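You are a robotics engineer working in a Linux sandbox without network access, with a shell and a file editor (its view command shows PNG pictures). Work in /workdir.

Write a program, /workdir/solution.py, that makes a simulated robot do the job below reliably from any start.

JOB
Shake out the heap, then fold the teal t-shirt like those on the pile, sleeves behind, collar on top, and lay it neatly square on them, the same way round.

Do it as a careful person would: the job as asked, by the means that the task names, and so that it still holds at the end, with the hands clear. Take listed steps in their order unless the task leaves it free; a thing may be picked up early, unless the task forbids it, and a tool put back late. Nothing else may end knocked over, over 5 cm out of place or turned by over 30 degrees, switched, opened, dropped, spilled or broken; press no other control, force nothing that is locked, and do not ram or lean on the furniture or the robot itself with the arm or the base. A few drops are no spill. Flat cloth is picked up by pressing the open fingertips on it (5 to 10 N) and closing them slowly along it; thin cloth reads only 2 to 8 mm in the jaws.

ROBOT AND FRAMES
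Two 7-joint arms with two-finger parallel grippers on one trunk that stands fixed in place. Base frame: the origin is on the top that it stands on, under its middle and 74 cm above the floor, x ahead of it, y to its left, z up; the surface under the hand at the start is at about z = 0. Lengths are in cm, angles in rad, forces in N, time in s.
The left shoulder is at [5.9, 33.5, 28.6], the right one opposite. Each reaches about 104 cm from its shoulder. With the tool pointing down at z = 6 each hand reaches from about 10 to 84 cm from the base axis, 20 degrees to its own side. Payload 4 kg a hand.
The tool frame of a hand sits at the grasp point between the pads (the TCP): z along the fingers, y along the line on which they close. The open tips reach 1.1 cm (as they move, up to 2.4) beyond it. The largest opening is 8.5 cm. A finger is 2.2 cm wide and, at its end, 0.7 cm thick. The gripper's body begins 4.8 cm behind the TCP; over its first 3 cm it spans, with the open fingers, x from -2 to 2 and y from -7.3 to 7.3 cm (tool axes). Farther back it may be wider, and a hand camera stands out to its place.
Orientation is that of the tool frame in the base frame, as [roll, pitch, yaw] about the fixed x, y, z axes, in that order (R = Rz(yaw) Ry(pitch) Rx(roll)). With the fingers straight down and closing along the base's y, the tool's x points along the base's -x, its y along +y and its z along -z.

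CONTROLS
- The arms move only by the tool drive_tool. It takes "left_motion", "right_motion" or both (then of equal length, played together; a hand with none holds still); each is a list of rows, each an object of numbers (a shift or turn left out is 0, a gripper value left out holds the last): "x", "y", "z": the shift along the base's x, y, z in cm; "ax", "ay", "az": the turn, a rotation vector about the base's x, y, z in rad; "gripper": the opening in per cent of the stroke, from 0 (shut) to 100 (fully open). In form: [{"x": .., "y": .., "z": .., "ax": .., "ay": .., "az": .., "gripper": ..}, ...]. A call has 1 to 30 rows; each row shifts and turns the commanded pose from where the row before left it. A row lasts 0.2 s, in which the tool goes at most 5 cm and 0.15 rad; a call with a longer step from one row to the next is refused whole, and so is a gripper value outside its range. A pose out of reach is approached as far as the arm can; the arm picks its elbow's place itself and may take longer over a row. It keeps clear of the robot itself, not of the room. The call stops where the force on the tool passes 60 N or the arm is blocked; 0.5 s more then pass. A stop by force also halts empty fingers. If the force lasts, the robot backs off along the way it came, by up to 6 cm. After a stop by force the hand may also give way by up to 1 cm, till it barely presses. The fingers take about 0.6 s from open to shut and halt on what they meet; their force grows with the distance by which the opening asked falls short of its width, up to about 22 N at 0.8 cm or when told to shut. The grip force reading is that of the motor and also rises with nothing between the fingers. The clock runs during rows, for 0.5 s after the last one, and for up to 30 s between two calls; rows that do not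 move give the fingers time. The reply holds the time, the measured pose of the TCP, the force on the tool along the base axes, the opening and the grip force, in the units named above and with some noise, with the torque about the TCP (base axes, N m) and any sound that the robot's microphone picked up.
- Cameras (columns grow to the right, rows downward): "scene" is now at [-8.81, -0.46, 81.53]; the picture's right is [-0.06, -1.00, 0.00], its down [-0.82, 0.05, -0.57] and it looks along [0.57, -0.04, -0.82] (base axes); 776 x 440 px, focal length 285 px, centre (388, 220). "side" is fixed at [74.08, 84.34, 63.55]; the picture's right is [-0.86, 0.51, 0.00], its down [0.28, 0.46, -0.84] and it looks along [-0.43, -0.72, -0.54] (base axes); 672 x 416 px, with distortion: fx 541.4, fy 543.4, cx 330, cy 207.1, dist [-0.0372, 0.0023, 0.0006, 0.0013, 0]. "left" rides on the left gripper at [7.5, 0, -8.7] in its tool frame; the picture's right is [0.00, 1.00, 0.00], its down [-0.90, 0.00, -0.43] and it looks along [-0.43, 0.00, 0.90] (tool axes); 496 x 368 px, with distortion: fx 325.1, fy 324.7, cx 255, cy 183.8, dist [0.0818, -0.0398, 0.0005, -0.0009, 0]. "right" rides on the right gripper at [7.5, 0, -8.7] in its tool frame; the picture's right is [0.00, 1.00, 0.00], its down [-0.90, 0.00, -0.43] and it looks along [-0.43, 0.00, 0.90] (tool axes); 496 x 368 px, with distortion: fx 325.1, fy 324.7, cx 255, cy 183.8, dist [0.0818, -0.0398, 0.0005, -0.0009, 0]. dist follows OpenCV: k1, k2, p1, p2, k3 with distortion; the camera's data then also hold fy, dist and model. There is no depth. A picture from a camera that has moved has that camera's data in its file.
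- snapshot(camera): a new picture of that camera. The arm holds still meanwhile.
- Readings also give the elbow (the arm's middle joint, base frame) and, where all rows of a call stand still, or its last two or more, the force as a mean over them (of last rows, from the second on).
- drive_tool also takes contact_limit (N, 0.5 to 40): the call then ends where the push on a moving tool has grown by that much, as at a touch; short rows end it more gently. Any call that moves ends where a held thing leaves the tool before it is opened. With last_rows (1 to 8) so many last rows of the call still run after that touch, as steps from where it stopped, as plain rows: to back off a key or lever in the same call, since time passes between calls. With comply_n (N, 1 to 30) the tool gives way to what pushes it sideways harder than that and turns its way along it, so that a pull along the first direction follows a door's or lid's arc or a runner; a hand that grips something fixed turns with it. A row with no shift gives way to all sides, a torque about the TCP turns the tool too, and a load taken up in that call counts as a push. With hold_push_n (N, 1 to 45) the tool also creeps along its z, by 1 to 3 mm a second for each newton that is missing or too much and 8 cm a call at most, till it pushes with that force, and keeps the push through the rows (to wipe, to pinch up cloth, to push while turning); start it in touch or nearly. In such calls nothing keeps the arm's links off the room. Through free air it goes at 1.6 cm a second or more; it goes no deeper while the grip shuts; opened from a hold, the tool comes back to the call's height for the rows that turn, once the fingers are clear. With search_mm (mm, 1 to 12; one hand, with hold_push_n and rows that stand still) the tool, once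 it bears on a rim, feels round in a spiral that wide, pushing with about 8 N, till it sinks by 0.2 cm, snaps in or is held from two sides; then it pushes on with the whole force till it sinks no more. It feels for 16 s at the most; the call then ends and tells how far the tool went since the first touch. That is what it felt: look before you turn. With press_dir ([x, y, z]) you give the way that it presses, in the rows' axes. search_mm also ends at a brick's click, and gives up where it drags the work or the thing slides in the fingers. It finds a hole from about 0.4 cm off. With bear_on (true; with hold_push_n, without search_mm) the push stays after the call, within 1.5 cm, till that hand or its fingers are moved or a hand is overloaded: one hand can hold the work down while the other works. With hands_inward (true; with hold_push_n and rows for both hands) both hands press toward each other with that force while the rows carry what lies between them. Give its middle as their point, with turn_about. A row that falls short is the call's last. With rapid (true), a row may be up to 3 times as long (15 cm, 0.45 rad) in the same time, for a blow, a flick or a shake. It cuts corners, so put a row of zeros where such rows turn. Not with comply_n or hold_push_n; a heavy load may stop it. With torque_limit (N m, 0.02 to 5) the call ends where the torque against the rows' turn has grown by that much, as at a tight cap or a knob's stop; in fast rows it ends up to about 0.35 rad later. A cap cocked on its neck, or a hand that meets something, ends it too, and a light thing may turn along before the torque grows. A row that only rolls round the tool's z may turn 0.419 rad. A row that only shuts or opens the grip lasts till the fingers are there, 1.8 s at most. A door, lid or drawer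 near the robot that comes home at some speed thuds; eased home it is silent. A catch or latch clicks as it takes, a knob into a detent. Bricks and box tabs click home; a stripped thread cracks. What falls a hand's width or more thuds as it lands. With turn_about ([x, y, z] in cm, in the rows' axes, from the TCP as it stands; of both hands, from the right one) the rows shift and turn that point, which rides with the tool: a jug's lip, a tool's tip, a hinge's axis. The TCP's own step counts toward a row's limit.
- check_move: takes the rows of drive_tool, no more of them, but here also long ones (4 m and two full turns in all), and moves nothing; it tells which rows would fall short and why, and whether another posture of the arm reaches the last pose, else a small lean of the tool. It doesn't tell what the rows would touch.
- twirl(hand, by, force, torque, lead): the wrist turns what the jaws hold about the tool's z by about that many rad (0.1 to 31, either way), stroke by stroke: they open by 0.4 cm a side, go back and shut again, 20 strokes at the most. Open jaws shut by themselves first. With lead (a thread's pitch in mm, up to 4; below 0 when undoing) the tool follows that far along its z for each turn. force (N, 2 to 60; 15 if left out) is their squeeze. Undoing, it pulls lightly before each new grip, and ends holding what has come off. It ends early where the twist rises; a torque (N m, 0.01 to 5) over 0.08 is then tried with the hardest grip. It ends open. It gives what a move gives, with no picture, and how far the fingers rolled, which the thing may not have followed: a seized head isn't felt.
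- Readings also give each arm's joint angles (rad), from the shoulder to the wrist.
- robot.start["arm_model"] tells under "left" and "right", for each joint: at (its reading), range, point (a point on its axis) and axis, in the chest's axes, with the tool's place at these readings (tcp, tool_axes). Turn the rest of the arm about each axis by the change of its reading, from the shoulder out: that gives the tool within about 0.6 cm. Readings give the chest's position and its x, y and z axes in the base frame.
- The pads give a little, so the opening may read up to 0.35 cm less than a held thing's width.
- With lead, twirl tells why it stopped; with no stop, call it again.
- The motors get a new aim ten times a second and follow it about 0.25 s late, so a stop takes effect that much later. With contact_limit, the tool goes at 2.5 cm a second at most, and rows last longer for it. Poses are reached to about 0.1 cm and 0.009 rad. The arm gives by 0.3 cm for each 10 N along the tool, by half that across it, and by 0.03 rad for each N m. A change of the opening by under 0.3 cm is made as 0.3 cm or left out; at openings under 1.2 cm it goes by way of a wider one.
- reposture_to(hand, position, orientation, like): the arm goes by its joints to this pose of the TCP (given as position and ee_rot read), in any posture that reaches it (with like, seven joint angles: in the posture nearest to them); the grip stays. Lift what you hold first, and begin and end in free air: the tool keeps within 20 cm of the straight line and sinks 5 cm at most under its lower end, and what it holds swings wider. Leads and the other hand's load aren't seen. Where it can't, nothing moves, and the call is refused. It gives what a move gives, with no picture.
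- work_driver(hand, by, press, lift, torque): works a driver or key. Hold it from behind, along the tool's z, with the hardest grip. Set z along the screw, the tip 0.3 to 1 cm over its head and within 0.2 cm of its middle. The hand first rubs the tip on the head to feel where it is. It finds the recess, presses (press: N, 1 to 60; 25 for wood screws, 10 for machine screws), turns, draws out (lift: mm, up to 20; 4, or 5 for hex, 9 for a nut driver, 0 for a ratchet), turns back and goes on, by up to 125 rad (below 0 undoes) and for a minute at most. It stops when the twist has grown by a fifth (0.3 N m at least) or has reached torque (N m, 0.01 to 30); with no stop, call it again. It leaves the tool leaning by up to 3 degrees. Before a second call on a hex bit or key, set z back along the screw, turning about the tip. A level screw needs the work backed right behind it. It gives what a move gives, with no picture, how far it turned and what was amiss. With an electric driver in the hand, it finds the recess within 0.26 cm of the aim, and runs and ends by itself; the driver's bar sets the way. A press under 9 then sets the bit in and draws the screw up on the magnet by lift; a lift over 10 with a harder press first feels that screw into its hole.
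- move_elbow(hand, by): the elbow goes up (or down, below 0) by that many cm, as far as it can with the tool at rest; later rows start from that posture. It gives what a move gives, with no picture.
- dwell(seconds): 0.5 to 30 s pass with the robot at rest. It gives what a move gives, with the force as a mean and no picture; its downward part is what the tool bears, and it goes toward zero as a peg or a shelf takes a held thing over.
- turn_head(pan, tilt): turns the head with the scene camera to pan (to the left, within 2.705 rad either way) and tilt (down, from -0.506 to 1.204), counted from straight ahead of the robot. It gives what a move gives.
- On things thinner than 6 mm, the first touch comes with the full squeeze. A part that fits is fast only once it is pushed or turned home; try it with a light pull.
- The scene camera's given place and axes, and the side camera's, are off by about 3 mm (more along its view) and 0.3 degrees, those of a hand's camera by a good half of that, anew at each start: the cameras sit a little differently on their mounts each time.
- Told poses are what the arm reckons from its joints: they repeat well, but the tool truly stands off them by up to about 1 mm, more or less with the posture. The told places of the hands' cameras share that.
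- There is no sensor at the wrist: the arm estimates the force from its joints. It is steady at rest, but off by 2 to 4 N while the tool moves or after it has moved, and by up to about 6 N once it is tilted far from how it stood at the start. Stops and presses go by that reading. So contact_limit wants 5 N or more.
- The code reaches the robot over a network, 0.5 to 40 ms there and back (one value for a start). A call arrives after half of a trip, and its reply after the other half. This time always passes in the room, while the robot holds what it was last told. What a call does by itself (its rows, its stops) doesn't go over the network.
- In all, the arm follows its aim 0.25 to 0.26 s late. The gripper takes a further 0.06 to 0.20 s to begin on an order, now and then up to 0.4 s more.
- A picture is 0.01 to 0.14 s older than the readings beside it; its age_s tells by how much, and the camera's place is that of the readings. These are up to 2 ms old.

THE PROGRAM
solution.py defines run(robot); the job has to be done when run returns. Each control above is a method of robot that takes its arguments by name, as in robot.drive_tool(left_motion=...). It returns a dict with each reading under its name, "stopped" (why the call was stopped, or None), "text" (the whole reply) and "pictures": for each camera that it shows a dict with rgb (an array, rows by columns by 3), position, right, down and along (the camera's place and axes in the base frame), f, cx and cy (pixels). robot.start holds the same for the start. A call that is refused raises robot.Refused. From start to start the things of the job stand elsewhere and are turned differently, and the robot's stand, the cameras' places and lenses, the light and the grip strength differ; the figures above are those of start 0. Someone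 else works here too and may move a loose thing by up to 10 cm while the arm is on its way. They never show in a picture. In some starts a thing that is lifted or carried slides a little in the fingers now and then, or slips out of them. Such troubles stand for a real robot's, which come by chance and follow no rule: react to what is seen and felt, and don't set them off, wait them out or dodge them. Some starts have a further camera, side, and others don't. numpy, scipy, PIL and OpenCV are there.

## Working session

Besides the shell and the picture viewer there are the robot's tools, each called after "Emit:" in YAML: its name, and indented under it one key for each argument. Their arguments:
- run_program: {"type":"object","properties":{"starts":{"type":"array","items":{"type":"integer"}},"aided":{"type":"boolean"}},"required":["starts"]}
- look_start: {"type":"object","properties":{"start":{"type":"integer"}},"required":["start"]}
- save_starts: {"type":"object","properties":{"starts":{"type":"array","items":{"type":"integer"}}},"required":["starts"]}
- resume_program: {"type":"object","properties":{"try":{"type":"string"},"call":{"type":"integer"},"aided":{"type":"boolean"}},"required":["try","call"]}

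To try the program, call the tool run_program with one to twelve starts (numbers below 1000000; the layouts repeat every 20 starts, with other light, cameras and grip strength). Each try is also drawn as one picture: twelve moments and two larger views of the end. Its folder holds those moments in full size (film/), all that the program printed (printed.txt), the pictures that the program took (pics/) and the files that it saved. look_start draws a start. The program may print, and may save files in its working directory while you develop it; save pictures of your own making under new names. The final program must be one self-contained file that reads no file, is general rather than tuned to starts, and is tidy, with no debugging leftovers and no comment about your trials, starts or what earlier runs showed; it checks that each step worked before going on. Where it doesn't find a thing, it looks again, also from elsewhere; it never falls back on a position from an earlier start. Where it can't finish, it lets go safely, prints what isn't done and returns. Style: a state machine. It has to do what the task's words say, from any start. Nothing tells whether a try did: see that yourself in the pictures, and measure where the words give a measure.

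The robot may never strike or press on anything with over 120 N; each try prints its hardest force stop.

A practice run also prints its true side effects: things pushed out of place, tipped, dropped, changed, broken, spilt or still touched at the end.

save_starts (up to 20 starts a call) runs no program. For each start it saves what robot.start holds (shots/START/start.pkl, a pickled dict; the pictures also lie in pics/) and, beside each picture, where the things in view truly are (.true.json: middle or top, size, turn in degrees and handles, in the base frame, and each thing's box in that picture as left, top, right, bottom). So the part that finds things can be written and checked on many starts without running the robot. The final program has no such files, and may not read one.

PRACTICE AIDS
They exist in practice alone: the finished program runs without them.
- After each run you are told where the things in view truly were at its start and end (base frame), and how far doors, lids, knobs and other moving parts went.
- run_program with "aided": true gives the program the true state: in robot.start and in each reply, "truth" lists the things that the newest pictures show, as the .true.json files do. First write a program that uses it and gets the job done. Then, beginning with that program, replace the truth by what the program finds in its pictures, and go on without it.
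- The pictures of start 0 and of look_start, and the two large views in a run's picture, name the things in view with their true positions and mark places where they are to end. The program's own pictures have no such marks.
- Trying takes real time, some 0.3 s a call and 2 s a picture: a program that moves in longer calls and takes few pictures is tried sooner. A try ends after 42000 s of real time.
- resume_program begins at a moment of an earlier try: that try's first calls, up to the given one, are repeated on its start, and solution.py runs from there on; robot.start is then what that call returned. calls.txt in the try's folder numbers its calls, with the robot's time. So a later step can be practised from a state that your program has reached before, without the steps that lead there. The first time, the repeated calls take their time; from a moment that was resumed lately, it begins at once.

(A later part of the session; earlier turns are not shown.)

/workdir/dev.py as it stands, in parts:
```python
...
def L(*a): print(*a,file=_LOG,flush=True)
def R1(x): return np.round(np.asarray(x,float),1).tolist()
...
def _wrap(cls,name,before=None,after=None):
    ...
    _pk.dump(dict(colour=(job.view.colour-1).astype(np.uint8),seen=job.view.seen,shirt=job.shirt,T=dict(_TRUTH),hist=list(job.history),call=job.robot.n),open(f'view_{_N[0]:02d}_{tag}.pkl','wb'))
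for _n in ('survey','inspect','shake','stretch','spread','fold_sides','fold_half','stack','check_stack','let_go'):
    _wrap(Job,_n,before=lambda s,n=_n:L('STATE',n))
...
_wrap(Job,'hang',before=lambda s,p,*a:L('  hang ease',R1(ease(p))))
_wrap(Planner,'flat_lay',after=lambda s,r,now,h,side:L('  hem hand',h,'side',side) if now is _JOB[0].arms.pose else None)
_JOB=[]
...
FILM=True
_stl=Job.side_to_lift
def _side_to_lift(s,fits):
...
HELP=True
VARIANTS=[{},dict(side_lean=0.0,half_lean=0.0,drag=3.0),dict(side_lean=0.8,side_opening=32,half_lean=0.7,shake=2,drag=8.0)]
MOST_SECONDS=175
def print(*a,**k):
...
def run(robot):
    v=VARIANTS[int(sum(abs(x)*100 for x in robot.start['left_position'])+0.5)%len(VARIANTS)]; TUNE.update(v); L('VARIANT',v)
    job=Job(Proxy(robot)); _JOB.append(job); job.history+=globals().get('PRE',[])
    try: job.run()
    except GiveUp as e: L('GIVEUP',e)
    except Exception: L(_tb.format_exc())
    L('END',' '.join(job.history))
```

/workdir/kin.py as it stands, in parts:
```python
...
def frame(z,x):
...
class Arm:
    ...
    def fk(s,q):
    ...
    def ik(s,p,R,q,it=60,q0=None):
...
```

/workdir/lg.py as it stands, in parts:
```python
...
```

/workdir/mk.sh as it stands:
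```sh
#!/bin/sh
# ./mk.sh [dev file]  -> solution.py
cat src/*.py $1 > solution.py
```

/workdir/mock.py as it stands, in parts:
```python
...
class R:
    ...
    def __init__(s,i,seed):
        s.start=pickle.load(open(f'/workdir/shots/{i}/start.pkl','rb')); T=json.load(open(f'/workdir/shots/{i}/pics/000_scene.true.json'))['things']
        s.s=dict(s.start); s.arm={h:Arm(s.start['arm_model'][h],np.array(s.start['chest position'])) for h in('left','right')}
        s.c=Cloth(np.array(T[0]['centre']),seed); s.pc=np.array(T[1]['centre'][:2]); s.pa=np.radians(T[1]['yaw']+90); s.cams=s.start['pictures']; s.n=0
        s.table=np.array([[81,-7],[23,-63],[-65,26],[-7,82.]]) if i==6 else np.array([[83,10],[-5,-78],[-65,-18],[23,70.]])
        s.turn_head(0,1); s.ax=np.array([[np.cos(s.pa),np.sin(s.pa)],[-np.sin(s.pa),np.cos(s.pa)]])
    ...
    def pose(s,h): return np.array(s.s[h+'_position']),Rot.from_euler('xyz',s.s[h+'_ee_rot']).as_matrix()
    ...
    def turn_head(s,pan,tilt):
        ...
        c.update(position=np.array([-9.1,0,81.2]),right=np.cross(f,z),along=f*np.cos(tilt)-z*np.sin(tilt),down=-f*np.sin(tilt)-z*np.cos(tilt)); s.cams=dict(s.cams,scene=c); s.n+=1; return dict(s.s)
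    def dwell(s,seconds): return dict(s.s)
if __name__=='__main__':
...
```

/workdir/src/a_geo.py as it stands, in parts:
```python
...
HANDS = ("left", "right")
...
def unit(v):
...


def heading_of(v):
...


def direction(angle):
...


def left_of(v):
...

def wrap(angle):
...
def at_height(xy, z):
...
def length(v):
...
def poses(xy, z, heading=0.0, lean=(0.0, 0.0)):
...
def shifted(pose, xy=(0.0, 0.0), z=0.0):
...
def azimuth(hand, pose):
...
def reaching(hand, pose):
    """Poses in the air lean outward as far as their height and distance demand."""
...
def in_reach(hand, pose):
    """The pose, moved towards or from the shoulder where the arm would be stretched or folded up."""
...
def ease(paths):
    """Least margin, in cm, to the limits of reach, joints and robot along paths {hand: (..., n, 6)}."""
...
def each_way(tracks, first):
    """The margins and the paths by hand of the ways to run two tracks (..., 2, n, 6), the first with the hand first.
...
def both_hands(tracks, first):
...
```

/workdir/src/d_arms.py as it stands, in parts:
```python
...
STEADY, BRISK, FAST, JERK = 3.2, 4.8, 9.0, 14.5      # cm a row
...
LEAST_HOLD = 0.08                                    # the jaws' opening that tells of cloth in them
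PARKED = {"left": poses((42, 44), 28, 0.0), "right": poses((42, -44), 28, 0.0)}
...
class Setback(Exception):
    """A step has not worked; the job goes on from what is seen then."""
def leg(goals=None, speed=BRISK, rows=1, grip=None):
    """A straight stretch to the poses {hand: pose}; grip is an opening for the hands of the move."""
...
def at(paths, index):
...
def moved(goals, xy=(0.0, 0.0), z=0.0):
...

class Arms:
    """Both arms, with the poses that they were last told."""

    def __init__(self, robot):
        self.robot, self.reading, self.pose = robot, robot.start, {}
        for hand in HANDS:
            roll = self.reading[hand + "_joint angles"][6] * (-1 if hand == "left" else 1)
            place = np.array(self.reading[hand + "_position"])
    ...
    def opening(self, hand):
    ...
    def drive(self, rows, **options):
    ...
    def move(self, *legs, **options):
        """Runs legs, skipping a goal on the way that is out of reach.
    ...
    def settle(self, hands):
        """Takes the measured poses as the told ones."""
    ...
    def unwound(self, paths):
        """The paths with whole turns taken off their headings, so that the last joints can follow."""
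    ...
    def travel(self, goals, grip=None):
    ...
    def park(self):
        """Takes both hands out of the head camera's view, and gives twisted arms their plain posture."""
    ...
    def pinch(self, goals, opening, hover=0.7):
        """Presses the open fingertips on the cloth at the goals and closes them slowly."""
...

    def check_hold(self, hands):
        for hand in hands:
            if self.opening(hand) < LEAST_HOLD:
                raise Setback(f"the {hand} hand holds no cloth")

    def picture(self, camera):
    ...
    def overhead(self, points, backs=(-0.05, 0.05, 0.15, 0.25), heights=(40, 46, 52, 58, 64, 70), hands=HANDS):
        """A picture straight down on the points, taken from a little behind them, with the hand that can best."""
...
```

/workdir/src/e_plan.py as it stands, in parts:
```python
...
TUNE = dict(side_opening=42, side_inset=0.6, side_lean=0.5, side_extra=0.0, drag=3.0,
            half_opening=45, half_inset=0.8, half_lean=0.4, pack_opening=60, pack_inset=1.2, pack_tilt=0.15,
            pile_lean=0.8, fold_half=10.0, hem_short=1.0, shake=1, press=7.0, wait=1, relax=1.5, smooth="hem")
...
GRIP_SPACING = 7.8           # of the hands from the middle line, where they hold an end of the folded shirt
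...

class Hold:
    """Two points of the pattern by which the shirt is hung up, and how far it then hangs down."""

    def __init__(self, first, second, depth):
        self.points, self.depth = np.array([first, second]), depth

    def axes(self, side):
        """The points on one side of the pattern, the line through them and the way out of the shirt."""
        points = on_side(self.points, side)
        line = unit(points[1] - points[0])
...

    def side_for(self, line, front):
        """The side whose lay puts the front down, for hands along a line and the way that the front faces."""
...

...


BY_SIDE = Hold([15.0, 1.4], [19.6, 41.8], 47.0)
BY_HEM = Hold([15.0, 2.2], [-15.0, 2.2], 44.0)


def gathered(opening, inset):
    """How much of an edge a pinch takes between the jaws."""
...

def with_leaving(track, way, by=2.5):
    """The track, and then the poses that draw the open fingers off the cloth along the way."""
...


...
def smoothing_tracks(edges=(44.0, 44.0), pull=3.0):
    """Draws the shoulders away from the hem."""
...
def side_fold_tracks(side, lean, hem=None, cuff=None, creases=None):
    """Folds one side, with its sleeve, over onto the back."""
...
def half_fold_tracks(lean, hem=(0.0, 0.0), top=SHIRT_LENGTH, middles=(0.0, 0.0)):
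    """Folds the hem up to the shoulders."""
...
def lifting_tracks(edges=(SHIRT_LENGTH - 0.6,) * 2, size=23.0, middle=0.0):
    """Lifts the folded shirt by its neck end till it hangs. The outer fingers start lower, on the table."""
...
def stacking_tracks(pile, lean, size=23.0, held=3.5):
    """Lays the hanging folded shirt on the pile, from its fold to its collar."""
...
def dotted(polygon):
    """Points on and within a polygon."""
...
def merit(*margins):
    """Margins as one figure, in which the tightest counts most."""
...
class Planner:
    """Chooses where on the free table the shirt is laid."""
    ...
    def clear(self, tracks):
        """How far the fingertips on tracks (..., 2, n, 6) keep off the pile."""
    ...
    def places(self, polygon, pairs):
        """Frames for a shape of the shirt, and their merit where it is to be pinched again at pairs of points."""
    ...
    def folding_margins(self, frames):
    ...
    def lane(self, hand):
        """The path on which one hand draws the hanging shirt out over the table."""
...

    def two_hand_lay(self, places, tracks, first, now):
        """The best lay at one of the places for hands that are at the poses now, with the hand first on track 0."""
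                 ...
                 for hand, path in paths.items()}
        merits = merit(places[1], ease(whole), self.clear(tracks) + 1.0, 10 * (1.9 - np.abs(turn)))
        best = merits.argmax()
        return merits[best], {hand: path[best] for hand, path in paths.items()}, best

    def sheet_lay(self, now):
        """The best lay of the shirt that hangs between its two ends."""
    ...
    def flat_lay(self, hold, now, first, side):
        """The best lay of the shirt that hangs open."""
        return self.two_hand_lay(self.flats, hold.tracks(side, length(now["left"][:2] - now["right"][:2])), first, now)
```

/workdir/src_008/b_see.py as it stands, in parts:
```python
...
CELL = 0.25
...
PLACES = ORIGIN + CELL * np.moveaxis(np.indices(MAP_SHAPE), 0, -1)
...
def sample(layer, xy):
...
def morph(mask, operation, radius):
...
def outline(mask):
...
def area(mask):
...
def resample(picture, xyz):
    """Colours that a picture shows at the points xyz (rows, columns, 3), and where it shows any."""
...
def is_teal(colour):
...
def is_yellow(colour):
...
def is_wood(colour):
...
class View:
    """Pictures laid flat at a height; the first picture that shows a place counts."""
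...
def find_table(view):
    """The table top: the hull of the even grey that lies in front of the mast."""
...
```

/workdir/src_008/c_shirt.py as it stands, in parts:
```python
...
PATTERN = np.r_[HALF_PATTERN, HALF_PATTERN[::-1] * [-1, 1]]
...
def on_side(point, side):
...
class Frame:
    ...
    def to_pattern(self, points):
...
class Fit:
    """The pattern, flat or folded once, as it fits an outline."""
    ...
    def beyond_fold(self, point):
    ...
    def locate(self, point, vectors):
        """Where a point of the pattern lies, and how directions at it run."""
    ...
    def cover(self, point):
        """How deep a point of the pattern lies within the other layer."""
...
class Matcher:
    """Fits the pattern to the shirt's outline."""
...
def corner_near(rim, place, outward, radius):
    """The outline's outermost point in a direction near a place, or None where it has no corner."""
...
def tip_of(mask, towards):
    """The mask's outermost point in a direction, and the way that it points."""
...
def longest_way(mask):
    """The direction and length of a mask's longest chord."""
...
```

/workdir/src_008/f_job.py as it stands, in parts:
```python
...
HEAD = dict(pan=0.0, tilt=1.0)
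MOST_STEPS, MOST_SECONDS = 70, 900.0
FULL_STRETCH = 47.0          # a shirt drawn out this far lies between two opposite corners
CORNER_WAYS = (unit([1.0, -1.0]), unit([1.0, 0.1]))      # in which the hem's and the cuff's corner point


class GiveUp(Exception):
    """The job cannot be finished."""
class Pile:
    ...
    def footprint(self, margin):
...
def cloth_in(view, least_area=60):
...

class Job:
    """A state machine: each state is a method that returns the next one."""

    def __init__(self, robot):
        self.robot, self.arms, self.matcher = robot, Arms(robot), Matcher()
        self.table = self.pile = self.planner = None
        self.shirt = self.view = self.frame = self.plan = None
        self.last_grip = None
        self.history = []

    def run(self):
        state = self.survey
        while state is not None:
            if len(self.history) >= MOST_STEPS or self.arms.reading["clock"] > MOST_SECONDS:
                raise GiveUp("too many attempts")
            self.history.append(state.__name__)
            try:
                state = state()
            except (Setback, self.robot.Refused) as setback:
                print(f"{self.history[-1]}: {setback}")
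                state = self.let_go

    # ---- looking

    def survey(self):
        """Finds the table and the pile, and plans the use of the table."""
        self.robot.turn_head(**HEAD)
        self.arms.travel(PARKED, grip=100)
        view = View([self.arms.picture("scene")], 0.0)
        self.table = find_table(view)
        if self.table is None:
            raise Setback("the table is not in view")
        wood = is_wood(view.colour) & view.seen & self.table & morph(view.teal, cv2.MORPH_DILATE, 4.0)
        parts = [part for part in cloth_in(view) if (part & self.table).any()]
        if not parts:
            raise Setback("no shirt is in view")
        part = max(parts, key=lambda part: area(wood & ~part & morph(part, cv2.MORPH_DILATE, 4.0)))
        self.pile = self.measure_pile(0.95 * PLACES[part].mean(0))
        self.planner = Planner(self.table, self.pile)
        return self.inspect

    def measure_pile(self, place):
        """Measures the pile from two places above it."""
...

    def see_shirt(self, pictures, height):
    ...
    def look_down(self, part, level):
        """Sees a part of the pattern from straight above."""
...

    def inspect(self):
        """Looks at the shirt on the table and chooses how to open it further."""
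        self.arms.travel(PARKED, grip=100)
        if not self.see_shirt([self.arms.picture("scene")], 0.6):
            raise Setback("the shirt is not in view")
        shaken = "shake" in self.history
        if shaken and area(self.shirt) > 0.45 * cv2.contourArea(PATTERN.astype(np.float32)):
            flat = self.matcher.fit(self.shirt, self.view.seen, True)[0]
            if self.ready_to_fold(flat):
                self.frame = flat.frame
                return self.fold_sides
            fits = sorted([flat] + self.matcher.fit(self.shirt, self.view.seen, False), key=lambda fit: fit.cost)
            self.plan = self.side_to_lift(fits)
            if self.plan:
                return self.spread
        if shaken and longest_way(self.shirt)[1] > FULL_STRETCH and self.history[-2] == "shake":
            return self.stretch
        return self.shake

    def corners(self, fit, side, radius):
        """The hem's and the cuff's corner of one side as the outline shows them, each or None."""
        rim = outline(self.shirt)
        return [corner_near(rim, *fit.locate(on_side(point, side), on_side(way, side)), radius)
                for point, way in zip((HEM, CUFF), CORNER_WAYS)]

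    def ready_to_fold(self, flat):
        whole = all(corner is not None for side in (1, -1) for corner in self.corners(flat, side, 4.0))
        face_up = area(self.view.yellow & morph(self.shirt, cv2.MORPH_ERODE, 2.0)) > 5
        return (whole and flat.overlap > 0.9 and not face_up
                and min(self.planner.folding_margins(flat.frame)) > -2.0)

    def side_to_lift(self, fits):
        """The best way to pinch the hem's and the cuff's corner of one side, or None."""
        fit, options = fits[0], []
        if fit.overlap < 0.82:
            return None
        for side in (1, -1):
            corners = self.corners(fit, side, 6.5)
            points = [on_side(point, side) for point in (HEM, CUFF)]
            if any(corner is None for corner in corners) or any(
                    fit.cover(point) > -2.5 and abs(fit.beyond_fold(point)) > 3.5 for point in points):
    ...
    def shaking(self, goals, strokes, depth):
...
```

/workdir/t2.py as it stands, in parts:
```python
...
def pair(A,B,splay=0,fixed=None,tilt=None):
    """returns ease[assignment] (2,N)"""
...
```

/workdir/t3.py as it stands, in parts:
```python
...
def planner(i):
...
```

```bash
cd /workdir; python - <<'E'
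import re
p='src/e_plan.py'; s=open(p).read()
s=s.replace('''class Hold:
    """Two points of the pattern by which the shirt is hung up, and how far it then hangs down."""

    def __init__(self, first, second, depth):
        self.points, self.depth = np.array([first, second]), depth
''','''class Hold:
    """Two corners by which the shirt is hung up.

    They are pinched at insets, and the cloth then hangs from the points, so deep and so far beyond the hands."""

    def __init__(self, corners, insets, points, depth, overhang):
        self.corners, self.insets, self.points = np.array(corners), np.array(insets), np.array(points)
        self.depth, self.overhang, self.span = depth, overhang, length(self.points[1] - self.points[0])
''')
s=s.replace('''BY_SIDE = Hold([15.0, 1.4], [19.6, 41.8], 47.0)
BY_HEM = Hold([15.0, 2.2], [-15.0, 2.2], 44.0)
''','''BY_SIDE = Hold([HEM, CUFF], [[-0.7, 1.6], [-1.7, -0.6]], [[15.0, 1.4], [19.6, 41.8]], 47.0, 2.0)
BY_HEM = Hold([HEM, -HEM], [[-1.5, 0.7], [1.5, 0.7]], [[15.4, 2.4], [-15.4, 2.4]], 43.0, 10.0)
''')
s=s.replace('''    def two_hand_lay(self, places, tracks, first, now):''','''    def two_hand_lay(self, places, tracks, first, now, overhang=0.0):''')
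s=s.replace('''        merits = merit(places[1], ease(whole), self.clear(tracks) + 1.0, 10 * (1.9 - np.abs(turn)))
''','''        ends = tracks[:, :, 0, :2]
        beyond = overhang * unit(ends[:, 1] - ends[:, 0])
        off_mast = length(np.linspace(ends[:, 0] - beyond, ends[:, 1] + beyond, 12)).min(0) - 3.0
        merits = merit(places[1], ease(whole), self.clear(tracks) + 1.0, off_mast, 10 * (1.9 - np.abs(turn)))
''')
s=s.replace('''        return self.two_hand_lay(self.flats, hold.tracks(side, length(now["left"][:2] - now["right"][:2])), first, now)''','''        tracks = hold.tracks(side, length(now["left"][:2] - now["right"][:2]))
        return self.two_hand_lay(self.flats, tracks, first, now, hold.overhang)''')
s=s.replace('''def with_leaving(''','''def carried(start, end, shares):
    """Poses (2, n, 6) on the way between two pairs of poses, which keep their distance as the pair turns."""
    shares, lines = np.asarray(shares, float), [pair[1, :2] - pair[0, :2] for pair in (start, end)]
    way = start[:, None] + (end - start)[:, None] * shares[:, None]
    half = 0.5 * np.interp(shares, [0, 1], length(np.array(lines)))[:, None] * direction(
        heading_of(lines[0]) + shares * wrap(heading_of(lines[1]) - heading_of(lines[0])))
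    way[..., :2] = way[..., :2].mean(0) + np.array([-half, half])
    return way


def with_leaving(''')
open(p,'w').write(s)

p='src/d_arms.py'; s=open(p).read()
s=s.replace('''    def check_hold(self, hands):
        for hand in hands:
            if self.opening(hand) < LEAST_HOLD:
''','''    def follow(self, paths, speeds, opening):
        """Takes held cloth along the last stretches of paths, lets go of it and draws the fingers off."""
        legs = [leg(at(paths, i - len(speeds) - 2), speed) for i, speed in enumerate(speeds)]
        self.move(*legs)
        self.check_hold(paths)
        self.move(leg(at(paths, -3), grip=opening), leg(at(paths, -2), 1.5), leg(at(paths, -1)))

    def holds(self, hand):
        return LEAST_HOLD < self.opening(hand) < 2.5

    def check_hold(self, hands):
        for hand in hands:
            if not self.holds(hand):
''')
open(p,'w').write(s)

p='src/f_job.py'; s=open(p).read()
head=s[:s.index('class Job:')]
head=head.replace('''CORNER_WAYS = (unit([1.0, -1.0]), unit([1.0, 0.1]))      # in which the hem's and the cuff's corner point
''','''SHOW = np.array([44.0, 0.0])         # where the head camera sees the hanging shirt
''')
body='''class Job:
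    """A state machine: each state is a method that returns the next one."""

    def __init__(self, robot):
        self.robot, self.arms, self.matcher = robot, Arms(robot), Matcher()
        self.table = self.pile = self.planner = None
        self.shirt = self.view = self.frame = self.plan = None
        self.grips = []              # where the shirt was last let go
        self.face_down = False
        self.history = []

    def run(self):
        state = self.survey
        while state is not None:
            late = len(self.history) >= MOST_STEPS or self.arms.reading["clock"] > MOST_SECONDS
            if late and state != self.let_go:
                raise GiveUp("too many attempts")
            self.history.append(state.__name__)
            try:
                state = state()
            except (Setback, self.robot.Refused) as setback:
                print(f"{self.history[-1]}: {setback}")
                state = self.let_go

    # ---- looking

    def survey(self):
        """Finds the table and the pile, and plans the use of the table."""
        self.robot.turn_head(**HEAD)
        self.arms.park()
        view = View([self.arms.picture("scene")], 0.0)
        self.table = find_table(view)
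        if self.table is None:
            raise Setback("the table is not in view")
        wood = is_wood(view.colour) & view.seen & self.table & morph(view.teal, cv2.MORPH_DILATE, 4.0)
        parts = [part for part in cloth_in(view) if (part & self.table).any()]
        if not parts:
            raise Setback("no shirt is in view")
        part = max(parts, key=lambda part: area(wood & ~part & morph(part, cv2.MORPH_DILATE, 4.0)))
        self.pile = self.measure_pile(0.95 * PLACES[part].mean(0))
        self.planner = Planner(self.table, self.pile)
        return self.inspect

'''+s[s.index('    def measure_pile('):s.index('    def inspect(')]+'''    def inspect(self):
        """Looks at the shirt on the table and chooses how to open it further."""
        self.arms.park()
        if not self.see_shirt([self.arms.picture("scene")], 0.6):
            raise Setback("the shirt is not in view")
        last, shaken = self.history[-2], "shake" in self.history
        if shaken and area(self.shirt) > 0.45 * cv2.contourArea(PATTERN.astype(np.float32)):
            flat = self.matcher.fit(self.shirt, self.view.seen, True)[0]
            self.face_down &= area(self.view.yellow & morph(self.shirt, cv2.MORPH_ERODE, 2.0)) < 5
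            if self.face_down and self.lies_open(flat):
                self.frame = flat.frame
                if last in ("smooth", "pull"):
                    return self.fold_first_side
                if TUNE["smooth"] == "pull":
                    return self.pull
            fit = min([flat] + self.matcher.fit(self.shirt, self.view.seen, False), key=lambda fit: fit.cost)
            ways = [(BY_SIDE, self.spread), (BY_HEM, self.smooth)]
            if self.face_down and self.history[-4::2] != ["smooth"] * 2:
                ways.reverse()
            for hold, state in ways:
                self.plan = self.plan_hang(fit, hold)
                if self.plan:
                    return state
        if last == "shake" and longest_way(self.shirt)[1] > FULL_STRETCH:
            return self.stretch
        return self.shake

    def corner(self, fit, point, radius):
        """A corner of the hem or of a cuff as the outline shows it, or None."""
        outward = on_side(unit([1.0, 0.1] if point[1] else [1.0, -1.0]), np.sign(point[0]))
        return corner_near(outline(self.shirt), *fit.locate(point, outward), radius)

    def lies_open(self, flat):
        whole = all(self.corner(flat, on_side(point, side), 4.5) is not None
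                    for point in (HEM, CUFF) for side in (1, -1))
        return whole and flat.overlap > 0.88 and min(self.planner.folding_margins(flat.frame)) > -3.0

    def plan_hang(self, fit, hold):
        """The best paths by which to hang the shirt up and the hand at the hold's first corner, or None."""
        options = []
        for side in (1, -1) if fit.overlap > 0.82 else ():
            grips, doubt, line = [], 0.0, hold.axes(side)[1]
            for point, inset in zip(on_side(hold.corners, side), on_side(hold.insets, side)):
                corner = self.corner(fit, point, 6.5)
                if corner is not None and (fit.cover(point) < -2.5 or abs(fit.beyond_fold(point)) < 3.5):
                    place, (along, inset) = fit.locate(point, [line, inset])
                    grips.append(poses(corner + inset, 0.0, heading_of(along)))
                    doubt += length(place - corner)
            if len(grips) < 2:
                continue
            for margin, paths, first in self.ways_to_hang(grips, hold.span - 5.0, hold.depth + 7.0):
                lays = [self.planner.flat_lay(hold, at(paths, -1), first, face)[0]
                        for face in ([side] if self.face_down else [1, -1])]
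                options.append((min(margin, 1.0) + np.mean(lays) - 0.3 * doubt, paths, first))
        return max(options, key=lambda option: option[0])[1:] if options else None

    def ways_to_hang(self, grips, span, height):
        """Paths from two pinches to the shirt hanging across in front of the robot, for either hand first."""
        grips = np.array(grips)
        line = grips[1, :2] - grips[0, :2]
        span = min(span, length(line) + 4.0)
        for first in HANDS:
            goal = np.pi / 2 * (-1 if first == "left" else 1)
            turn = wrap(goal - heading_of(line))
            hanging = poses(SHOW + np.outer([-0.5, 0.5], span * direction(goal)), height,
                            grips[:, 3] + wrap(heading_of(line) - grips[:, 3]) + turn)
            tracks = carried(grips, hanging, [0.0, 0.0, 0.5, 1.0])
            tracks[..., 2] = [0.0, 6.0, 0.6 * height, height]
            for margin, paths in each_way(tracks, first):
                margin = min(margin, 10 * (2.0 - abs(turn)))
                if margin > -2.0:
                    yield margin, self.arms.unwound(paths), first

    # ---- opening the shirt

    def shake(self):
        """Takes the shirt by one end, shakes it and draws it out over the table."""
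        way, _ = longest_way(self.shirt)
        ways = [way, -way, *direction(np.arange(12) * np.pi / 6)]
        middle, options = PLACES[self.shirt].mean(0), []
        for tip, outward in (tip_of(self.shirt, way) for way in ways):
            worth = min(length(tip - grip) for grip in self.grips or [middle])
            for (hand, other), flip in itertools.product((HANDS, HANDS[::-1]), (0.0, np.pi)):
                grip = poses(tip - 1.8 * outward, 0.0, heading_of(outward) + flip)
                grip[3] = azimuth(hand, grip) + wrap(grip[3] - azimuth(hand, grip))
                margin = min(ease({hand: grip[None], other: PARKED[other][None]}),
                             sample(self.planner.room, grip[:2]) + 2.0)
                options.append((worth + 5 * min(margin - 1.0, 0.0) + 0.05 * margin, hand, grip))
        _, hand, grip = max(options, key=lambda option: option[0])
        self.grips, self.face_down = [grip[:2]], False
        self.arms.pinch({hand: grip}, 55, hover=1.6)
        self.draw_out(hand)
        return self.inspect

    def draw_out(self, hand):
        """Shakes the shirt that one hand holds and draws it out over the table."""
        path, here = self.planner.lane(hand), self.arms.pose[hand]
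        high = {hand: reaching(hand, poses(0.5 * (path[0, :2] + path[2, :2]), 66.0, path[1, 3]))}
        self.arms.move(leg({hand: in_reach(hand, shifted(here, z=max(18.0 - here[2], 0.0)))}, FAST),
                       leg(high, FAST), *shaking(high, 2, 10.0), leg({hand: path[0]}, FAST))
        self.arms.check_hold([hand])
        self.arms.follow({hand: path}, [7.0] * 4, 70)
        self.grips = [path[-3, :2]]

    def hang(self, paths, slack, opening, hover):
        """Pinches the shirt with both hands, lifts it, pulls it just taut and shakes it."""
        def apart(by):
            line = unit(self.arms.pose["left"][:2] - self.arms.pose["right"][:2])
            return {hand: shifted(self.arms.pose[hand], sign * by / 2 * line) for hand, sign in zip(HANDS, (1, -1))}

        self.arms.pinch(at(paths, 0), opening, hover)
        self.arms.move(leg(at(paths, 1)), leg(at(paths, 2), FAST), leg(at(paths, 3), FAST))
        self.arms.check_hold(HANDS)
        self.arms.move(leg(apart(slack), 0.5), contact_limit=6.0)
        self.arms.check_hold(HANDS)
        eased = apart(-TUNE["relax"])
        self.arms.move(leg(eased), *shaking(eased, TUNE["shake"], 7.0), leg(rows=1))
        self.arms.check_hold(HANDS)

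    def lay(self, paths):
        """Carries the hanging shirt to the start of the paths and lays it along them."""
        way = carried(*(np.array([pair[hand] for hand in HANDS]) for pair in (self.arms.pose, at(paths, 0))), [0.5, 1])
        self.arms.move(*[leg(dict(zip(HANDS, way[:, i]))) for i in (0, 1)], leg(rows=1))
        self.arms.follow(paths, [BRISK, BRISK, BRISK, STEADY], 45)
        self.grips = [path[-3, :2] for path in paths.values()]

    def stretch(self):
        """Lifts the drawn-out shirt by both ends and lays it down, which leaves it folded just once."""
        way, _ = longest_way(self.shirt)
        grips = []
        for sign in (-1, 1):
            tip, outward = tip_of(self.shirt, sign * way)
            grips.append(poses(tip - 2.2 * outward, 0.0, heading_of(sign * outward)))
        chord = length(grips[1][:2] - grips[0][:2])
        options = [(min(margin, 1.0) + self.planner.sheet_lay(at(paths, -1))[0], paths)
                   for margin, paths, _ in self.ways_to_hang(grips, chord - 2.0, 44.0)]
        if not options:
            return self.shake
        self.hang(max(options, key=lambda option: option[0])[1], max(60.0 - chord, 6.0), 50, 1.2)
        self.lay(self.planner.sheet_lay(self.arms.pose)[1])
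        return self.inspect

    def hang_and_lay(self, hold):
        """Hangs the shirt up open, looks for its print and lays it flat, face down if the arms can."""
        paths, first = self.plan
        self.face_down = False
        self.hang(paths, 10.0, 44, 0.8)
        start, end = self.arms.pose[first], self.arms.pose[HANDS[first == "left"]]
        line = unit(end[:2] - start[:2])
        along, depth = np.meshgrid(np.arange(4, length(end[:2] - start[:2]), CELL), np.arange(8, 40, CELL))
        colour, seen = resample(self.arms.picture("scene"), at_height(start[:2] + along[..., None] * line, start[2] - depth))
        near_side = left_of(line) * np.sign(-left_of(line) @ start[:2])
        shows_print = area(is_yellow(colour) & seen & morph(is_teal(colour), cv2.MORPH_CLOSE, 3.0)) > 4.0
        side = hold.side_for(line, near_side if shows_print else -near_side)
        down, up = (self.planner.flat_lay(hold, self.arms.pose, first, s) for s in (side, -side))
        self.lay(down[1] if down[0] > up[0] - 3.0 else up[1])
        self.face_down = down[0] > up[0] - 3.0
        return self.inspect

    def spread(self):
        """Opens the shirt by the hem and the cuff of one side, which lets either face be laid down."""
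        return self.hang_and_lay(BY_SIDE)

    def smooth(self):
        """Hangs the shirt by its hem and lays it down smooth."""
        return self.hang_and_lay(BY_HEM)

    def pull(self):
        """Draws the shoulders away from the hem."""
        self.look_down(dotted(PATTERN), 0.4)
        rim = self.edges()[0]
        edges = [np.max(rim[np.abs(rim[:, 0] - side * 9.5) < 1.0, 1], initial=35.0) for side in (1, -1)]
        missing = 44.4 - np.mean(edges) + np.median(rim[(np.abs(rim[:, 0]) < 10) & (rim[:, 1] < 10), 1])
        tracks = self.frame.tracks(smoothing_tracks(edges, np.clip(missing, 0.0, 6.0) + 2.5))
        paths = self.arms.unwound(max((both_hands(tracks, hand) for hand in HANDS), key=lambda way: way[0])[1])
        self.arms.pinch(at(paths, 0), 40)
        self.arms.follow(paths, [2.0, 2.0], 40)
        return self.inspect

    # ---- folding

    def edges(self):
        """The shirt's outline and its filling in pattern axes."""
        return self.frame.to_pattern(outline(self.shirt)), self.frame.to_pattern(PLACES[self.shirt])

    def side_edge(self, side):
        """How far the shirt reaches to a side, at the height of the hem and at that of the cuff."""
        points = on_side(self.edges()[1], side)
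        heights = np.arange(4.0, 38.0, 2.0)
        reach = [np.max(points[np.abs(points[:, 1] - v) < 0.5, 0], initial=0.0) for v in heights]
        return np.polyval(np.polyfit(heights, reach, 1), [1.5, CUFF[1]])

    def fold(self, tracks_for, lean, opening):
        """Runs the easiest version of a fold and lets go."""
        options = [both_hands(self.frame.tracks(tracks_for(angle)), first)
                   for angle in (lean, lean / 2, 0.0) for first in HANDS]
        paths = self.arms.unwound(max(options, key=lambda option: min(option[0], 0.5))[1])
        self.arms.pinch(at(paths, 0), opening)
        self.arms.follow(paths, [STEADY] * 6, 38)

    def fold_side(self, side, creases):
        flat = Fit(np.r_[self.frame.middle, self.frame.neck - np.pi / 2, Matcher.NO_FOLD], 0.0, 1.0)
        corners = [self.corner(flat, on_side(point, side), 5.0) for point in (HEM, CUFF)]
        if any(corner is None for corner in corners):
            raise Setback("a corner of the shirt is not flat")
        hem, cuff = self.frame.to_pattern(np.array(corners))
        self.fold(lambda lean: side_fold_tracks(side, lean, hem, cuff, creases), TUNE["side_lean"], TUNE["side_opening"])

    def fold_first_side(self):
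        """Folds one side with its sleeve onto the back."""
        self.look_down(dotted(PATTERN), 0.4)
        self.frame = self.matcher.fit(self.shirt, self.view.seen, True)[0].frame
        self.fold_side(1, [self.pile.size[1] / 2] * 2)
        return self.fold_second_side

    def fold_second_side(self):
        """Folds the other side, so that the shirt gets the width of those on the pile."""
        self.look_down(dotted(np.minimum(PATTERN, [12, 99])), 0.5)
        half, first = self.pile.size[1] / 2, self.side_edge(1)
        if np.abs(first - half).max() > 4.0:
            raise Setback("the first side is not folded straight")
        self.fold_side(-1, half - np.clip(first - half, -1.5, 1.5))
        return self.fold_half

    def fold_half(self):
        """Folds the hem up to the shoulders."""
        self.look_down(dotted(np.clip(PATTERN, [-12, -9], [12, 99])), 0.6)
        rim = self.edges()[0]
        middles = (self.side_edge(1) - self.side_edge(-1)) / 2
        hem = [np.min(rim[np.abs(rim[:, 0] - middles[0] - side * GRIP_SPACING) < 1.0, 1], initial=9.0) for side in (1, -1)]
        top = np.percentile(rim[:, 1], 97)
        self.fold(lambda lean: half_fold_tracks(lean, hem, top, middles), TUNE["half_lean"], TUNE["half_opening"])
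        return self.stack

    def stack(self):
        """Lifts the folded shirt by its neck end and lays it, turned over, on the pile."""
        self.pile = self.measure_pile(self.pile.middle)
        self.look_down(dotted(np.clip(PATTERN, [-13, 19], [13, 99])), 1.0)
        rim, points = self.edges()
        low, high = np.percentile(points, [1, 99], axis=0)
        middle, size = (low[0] + high[0]) / 2, high[1] - low[1] + 0.5
        edges = [np.max(rim[np.abs(rim[:, 0] - middle - side * GRIP_SPACING) < 1.0, 1], initial=30.0) for side in (1, -1)]
        held = gathered(TUNE["pack_opening"], TUNE["pack_inset"])
        lifting = self.frame.tracks(lifting_tracks(edges, size, middle))
        options = []
        for lean in TUNE["pile_lean"] + np.array([0.0, 0.2, -0.2]):
            laying = stacking_tracks(self.pile, lean, size, held)
            laying[..., 3] = lifting[0, 0, 3] + wrap(laying[0, 0, 3] - lifting[0, 0, 3])
            between = carried(lifting[:, -1], laying[:, 0], [0.5])
            options.append(both_hands(np.concatenate([lifting, between, laying], 1), self.planner.first))
        paths = self.arms.unwound(max(options, key=lambda option: min(option[0], -1.5))[1])
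        self.arms.pinch(at(paths, 0), TUNE["pack_opening"], 1.3)
        self.arms.move(*[leg(at(paths, i), STEADY) for i in range(1, 5)])
        self.arms.check_hold(HANDS)
        self.arms.move(*[leg(at(paths, i), STEADY) for i in (5, 6)], leg(rows=1))
        self.arms.check_hold(HANDS)
        self.arms.follow(paths, [STEADY] * 5, 40)
        return self.check_stack

    def check_stack(self):
        self.arms.overhead(self.pile.footprint(4.0))
        self.arms.park()
        return None

    # ---- after a setback

    def let_go(self):
        """Puts down whatever is still held and clears the hands."""
        self.arms.settle(HANDS)
        lifted = [hand for hand in HANDS if self.arms.holds(hand) and self.arms.pose[hand][2] > 8.0]
        try:
            if lifted and self.history[-2] != "let_go":
                other = HANDS[lifted[0] == "left"]
                self.arms.release([other])
                self.arms.travel({other: PARKED[other]})
                self.face_down = False
                self.draw_out(lifted[0])
        finally:
            self.arms.release(HANDS)
        return self.inspect if self.planner else self.survey


def run(robot):
    job = Job(robot)
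    try:
        job.run()
    except GiveUp as reason:
        print(f"The shirt is not folded and on the pile: {reason}.")
'''
open(p,'w').write(head+body)

p='src/d_arms.py'; s=open(p).read()
s=s.replace('''class Arms:''','''def shaking(goals, strokes, depth):
    return [leg(rows=1)] + [leg(moved(goals, z=-depth), JERK), leg(goals, JERK)] * strokes


class Arms:''')
s=s.replace('''    def holds(self''','''    def release(self, hands):
        shut = [hand for hand in hands if self.opening(hand) < 3.0]
        if shut:
            self.drive({hand: [{"gripper": 60}] for hand in shut})
            self.settle(shut)

    def holds(self''')
open(p,'w').write(s)

p='dev.py'; s=open(p).read()
s=s.replace("('survey','inspect','shake','stretch','spread','fold_sides','fold_half','stack','check_stack','let_go')","('survey','inspect','shake','stretch','spread','smooth','pull','fold_first_side','fold_second_side','fold_half','stack','check_stack','let_go')")
s=s.replace('''_wrap(Planner,'flat_lay',after=lambda s,r,now,h,side:L('  hem hand',h,'side',side) if now is _JOB[0].arms.pose else None)''','''_wrap(Planner,'flat_lay',after=lambda s,r,hold,now,h,side:L('  first',h[0],'side',side,R1(r[0])) if now is _JOB[0].arms.pose else None)
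_wrap(Job,'side_edge',after=lambda s,r,side:L('  edge',side,R1(r)))''')
a=s.index('_stl=Job.side_to_lift'); b=s.index('VARIANTS=')
s=s[:a]+s[b:]
s=s.replace("L('END',","job.arms.settle(HANDS); L('END',")
open(p,'w').write(s)

p='mock.py'; s=open(p).read()
s=s.replace("    def dwell(","""    def reposture_to(s,hand,position,orientation,like):
        q,e=s.arm[hand].ik(np.array(position),Rot.from_euler('xyz',orientation).as_matrix(),np.array(like)); print('reposture',hand,q.round(2),round(e,3))
        s.s[hand+'_position']=list(position); s.s[hand+'_ee_rot']=list(orientation); s.s[hand+'_joint angles']=q.tolist(); s.s[hand+'_elbow']=s.arm[hand].fk(q)[2][3].tolist(); s.s['clock']+=2; s.n+=1; return dict(s.s)
    def dwell(""")
s=s.replace("s.s=dict(s.start);","s.s=dict(s.start,text='');")
open(p,'w').write(s)
E
sed -i 's/^VARIANTS=.*/VARIANTS=[{}]/; s/^MOST_SECONDS=.*/MOST_SECONDS=260/' dev.py
./mk.sh dev.py; (time python mock.py 3 1) 2>&1 | tail -15 & python mock.py 0 2 2>&1 | tail; wait; python lg.py mock_3_1; python lg.py mock_0_2
```

```text
real	0m9.036s
user	0m8.527s
sys	0m0.386s
VARIANT {}
0 SURVEY | pile [29.0, 39.9] collar -48.0 [24.9, 22.0] top 4.6 emblem [-3.3, 0.1]
7 INSPECT | shirt area 374 long 32.8
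9 SHAKE
18 INSPECT | shirt area 438 long 46.2
20 SHAKE
29 INSPECT | shirt area 424 long 49.9
31 STRETCH
Traceback (most recent call last): | File "/workdir/solution.py", line 1527, in run | try: job.run() | ~~~~~~~^^ | File "/workdir/solution.py", line 1104, in run | state = state() | File "/workdir/solution.py", line 1479, in g | r=f(s,*a,**k) | File "/workdir/solution.py", line 1297, in stretch | options = [(min(margin, 1.0) + self.planner.sheet_lay(at(paths, -1))[0], paths) | ~~~~~~~~~~~~~~~~~~~~~~^^^^^^^^^^^^^^^ | File "/workdir/solution.py", line 1034, in sheet_lay | return max((self.two_hand_lay(self.sheets, tracks, hand, now) for hand in HANDS), key=lambda lay: lay[0]) | File "/workdir/solution.py", line 1034, in <genexpr> | return max((self.two_hand_lay(self.sheets, tracks, hand, now) for hand in HANDS), key=lambda lay: lay[0]) | ~~~~~~~~~~~~~~~~~^^^^^^^^^^^^^^^^^^^^^^^^^^^^^^^^ | File "/workdir/solution.py", line 1480, in g | if after: after(s,r,*a) | ~~~~~^^^^^^^^ | File "/workdir/solution.py", line 1498, in <lambda> | _wrap(Planner,'two_hand_lay',after=lambda s,r,*a:_LAY.update({id(r[1]):(r[1],R1(r[0]),R1(a[0].middle[r[2]]),R1(np.degrees(a[0].neck[r[2]])))})) | ^^^^^^^^^^^
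AttributeError: 'tuple' object has no attribute 'middle'

END survey inspect shake inspect shake inspect stretch
VARIANT {}
0 SURVEY | pile [29.4, 42.4] collar -49.5 [24.8, 21.9] top 4.6 emblem [-3.3, -0.3]
7 INSPECT | shirt area 332 long 23.5
9 SHAKE
18 INSPECT | shirt area 575 long 48.6
20 STRETCH
Traceback (most recent call last): | File "/workdir/solution.py", line 1527, in run | try: job.run() | ~~~~~~~^^ | File "/workdir/solution.py", line 1104, in run | state = state() | File "/workdir/solution.py", line 1479, in g | r=f(s,*a,**k) | File "/workdir/solution.py", line 1297, in stretch | options = [(min(margin, 1.0) + self.planner.sheet_lay(at(paths, -1))[0], paths) | ~~~~~~~~~~~~~~~~~~~~~~^^^^^^^^^^^^^^^ | File "/workdir/solution.py", line 1034, in sheet_lay | return max((self.two_hand_lay(self.sheets, tracks, hand, now) for hand in HANDS), key=lambda lay: lay[0]) | File "/workdir/solution.py", line 1034, in <genexpr> | return max((self.two_hand_lay(self.sheets, tracks, hand, now) for hand in HANDS), key=lambda lay: lay[0]) | ~~~~~~~~~~~~~~~~~^^^^^^^^^^^^^^^^^^^^^^^^^^^^^^^^ | File "/workdir/solution.py", line 1480, in g | if after: after(s,r,*a) | ~~~~~^^^^^^^^ | File "/workdir/solution.py", line 1498, in <lambda> | _wrap(Planner,'two_hand_lay',after=lambda s,r,*a:_LAY.update({id(r[1]):(r[1],R1(r[0]),R1(a[0].middle[r[2]]),R1(np.degrees(a[0].neck[r[2]])))})) | ^^^^^^^^^^^
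AttributeError: 'tuple' object has no attribute 'middle'

END survey inspect shake inspect stretch
```

```bash
cd /workdir; sed -i 's/R1(a\[0\].middle\[r\[2\]\]),R1(np.degrees(a\[0\].neck\[r\[2\]\]))/R1(a[0][0].middle[r[2]]),R1(np.degrees(a[0][0].neck[r[2]]))/' dev.py
./mk.sh dev.py; (python mock.py 3 1) 2>&1 | tail -15 & python mock.py 0 2 2>&1 | tail; wait; python lg.py mock_3_1 | cut -c1-330 | head -40; python lg.py mock_0_2 | cut -c1-330 | head -40; python vw.py mock_3_1,mock_0_2 7 0.55
```

```text
VARIANT {}
0 SURVEY | pile [29.0, 39.9] collar -48.0 [24.9, 22.0] top 4.6 emblem [-3.3, 0.1]
7 INSPECT | shirt area 374 long 32.8
9 SHAKE
18 INSPECT | shirt area 438 long 46.2
20 SHAKE
29 INSPECT | shirt area 424 long 49.9
31 STRETCH | hang ease 4.2 | STOP 37 contact | lay -0.1 [33.0, 13.0] 135.0
47 INSPECT | shirt area 738 long 47.6
49 SHAKE
58 INSPECT | shirt area 492 long 52.3
60 STRETCH | hang ease 2.3 | STOP 66 contact | lay -0.1 [33.0, 13.0] 135.0
76 INSPECT | shirt area 498 long 48.1
78 SHAKE
87 INSPECT | shirt area 476 long 51.2
89 STRETCH | hang ease 4.2 | STOP 95 contact | lay -0.1 [33.0, 13.0] 135.0
105 INSPECT | shirt area 821 long 48.7 | fits ['c11.36 o0.52 e44', 'c13.15 o0.49 e36'] [38.6, 10.9] -92.7 | fits ['c2.09 o0.81 e9', 'c2.10 o0.81 e10', 'c2.17 o0.80 e11', 'c2.51 o0.78 e9'] [35.0, 11.2] 1.8
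107 SHAKE
116 INSPECT | shirt area 612 long 50.1
118 STRETCH | hang ease 4.2 | STOP 124 contact | lay -0.1 [33.0, 13.0] 135.0
134 INSPECT | shirt area 769 long 48.4 | fits ['c13.96 o0.46 e38', 'c14.13 o0.47 e39'] [39.9, 4.4] 136.2 | fits ['c2.56 o0.76 e36', 'c2.71 o0.76 e14', 'c2.76 o0.76 e37', 'c2.78 o0.76 e37'] [30.3, 10.8] -18.8
136 SHAKE
145 INSPECT | shirt area 429 long 51.9
147 STRETCH | hang ease 4.2 | STOP 153 contact | lay -0.2 [33.0, 13.0] 135.0
163 INSPECT | shirt area 527 long 49.0
165 SHAKE
174 INSPECT | shirt area 388 long 51.6
176 STRETCH | hang ease 4.2 | STOP 182 contact | lay -0.1 [33.0, 13.0] 135.0
192 INSPECT | shirt area 804 long 47.0 | fits ['c11.12 o0.52 e42', 'c12.77 o0.49 e31'] [38.5, 12.7] -92.6 | fits ['c2.11 o0.80 e12', 'c2.14 o0.81 e13', 'c2.22 o0.79 e14', 'c2.62 o0.76 e34'] [35.5, 13.0] 1.9
194 SHAKE
203 INSPECT | shirt area 446 long 50.9
205 STRETCH | hang ease 4.2 | STOP 211 contact | lay -0.1 [33.0, 13.0] 135.0
GIVEUP too many attempts
END survey inspect shake inspect shake inspect stretch inspect shake inspect stretch inspect shake inspect stretch inspect shake inspect stretch inspect shake inspect stretch inspect shake inspect stretch inspect shake inspect stretch
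VARIANT {}
0 SURVEY | pile [29.4, 42.4] collar -49.5 [24.8, 21.9] top 4.6 emblem [-3.3, -0.3]
7 INSPECT | shirt area 332 long 23.5
9 SHAKE
18 INSPECT | shirt area 575 long 48.6
20 STRETCH | hang ease 4.1 | STOP 26 contact | lay 0.1 [33.0, 13.0] 135.0
36 INSPECT | shirt area 898 long 49.2 | fits ['c11.76 o0.54 e36', 'c12.02 o0.54 e44'] [41.9, 3.1] 133.5 | fits ['c2.21 o0.81 e9', 'c2.23 o0.80 e12', 'c2.24 o0.80 e12', 'c3.01 o0.75 e38'] [35.0, 7.5] 0.3
38 SHAKE
47 INSPECT | shirt area 446 long 48.5
49 STRETCH | hang ease 4.1 | STOP 55 contact | lay 0.1 [33.0, 13.0] 135.0
65 INSPECT | shirt area 688 long 45.6
67 SHAKE
76 INSPECT | shirt area 546 long 53.4
78 STRETCH | hang ease 4.3 | STOP 84 contact | lay -0.0 [33.0, 13.0] 135.0
94 INSPECT | shirt area 543 long 49.2
96 SHAKE
105 INSPECT | shirt area 522 long 50.3
107 STRETCH | hang ease 4.2 | STOP 113 contact | lay 0.1 [33.0, 13.0] 135.0
123 INSPECT | shirt area 922 long 50.1 | fits ['c11.47 o0.55 e30', 'c11.80 o0.54 e36'] [42.6, 4.2] 42.5 | fits ['c2.43 o0.77 e33', 'c2.50 o0.76 e33', 'c2.55 o0.76 e37', 'c2.67 o0.79 e18'] [54.7, -0.4] -35.7
125 SHAKE
134 INSPECT | shirt area 546 long 49.2
136 STRETCH | hang ease 4.1 | STOP 142 contact | lay 0.1 [33.0, 13.0] 135.0
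152 INSPECT | shirt area 722 long 46.5
154 SHAKE
163 INSPECT | shirt area 534 long 53.0
165 STRETCH | hang ease 4.2 | STOP 171 contact | lay -0.1 [33.0, 13.0] 135.0
181 INSPECT | shirt area 978 long 51.2 | fits ['c10.31 o0.58 e46', 'c10.99 o0.57 e34'] [42.0, 5.0] 47.1 | fits ['c1.15 o0.88 e15', 'c1.16 o0.88 e16', 'c1.32 o0.87 e17', 'c2.31 o0.81 e34'] [38.5, 9.8] -81.6
183 SPREAD | hang ease 4.3 | STOP 189 contact | first l side -1 -3.3 | first l side 1 -2.1 | lay -3.3 [39.0, 7.0] 210.0
200 INSPECT | shirt area 1344 long 50.8 | fits ['c4.31 o0.80 e12', 'c4.64 o0.78 e43'] [40.2, 9.3] -164.2 | fits ['c0.41 o0.96 e13', 'c0.41 o0.95 e12', 'c0.43 o0.95 e13', 'c1.46 o0.88 e29'] [41.3, 9.8] -165.0
202 SPREAD | hang ease 2.4 | STOP 208 contact | first l side -1 -3.6 | first l side 1 -2.1 | lay -3.6 [39.0, 7.0] 210.0
219 INSPECT | shirt area 1167 long 47.3 | fits ['c6.21 o0.72 e42', 'c6.38 o0.72 e35'] [36.9, 10.1] -55.9 | fits ['c0.67 o0.92 e12', 'c0.69 o0.93 e12', 'c1.47 o0.87 e24', 'c1.53 o0.86 e23'] [43.0, 12.1] -165.9
221 SHAKE
GIVEUP too many attempts
END survey inspect shake inspect stretch inspect shake inspect stretch inspect shake inspect stretch inspect shake inspect stretch inspect shake inspect stretch inspect shake inspect stretch inspect spread inspect spread inspect shake
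30
```

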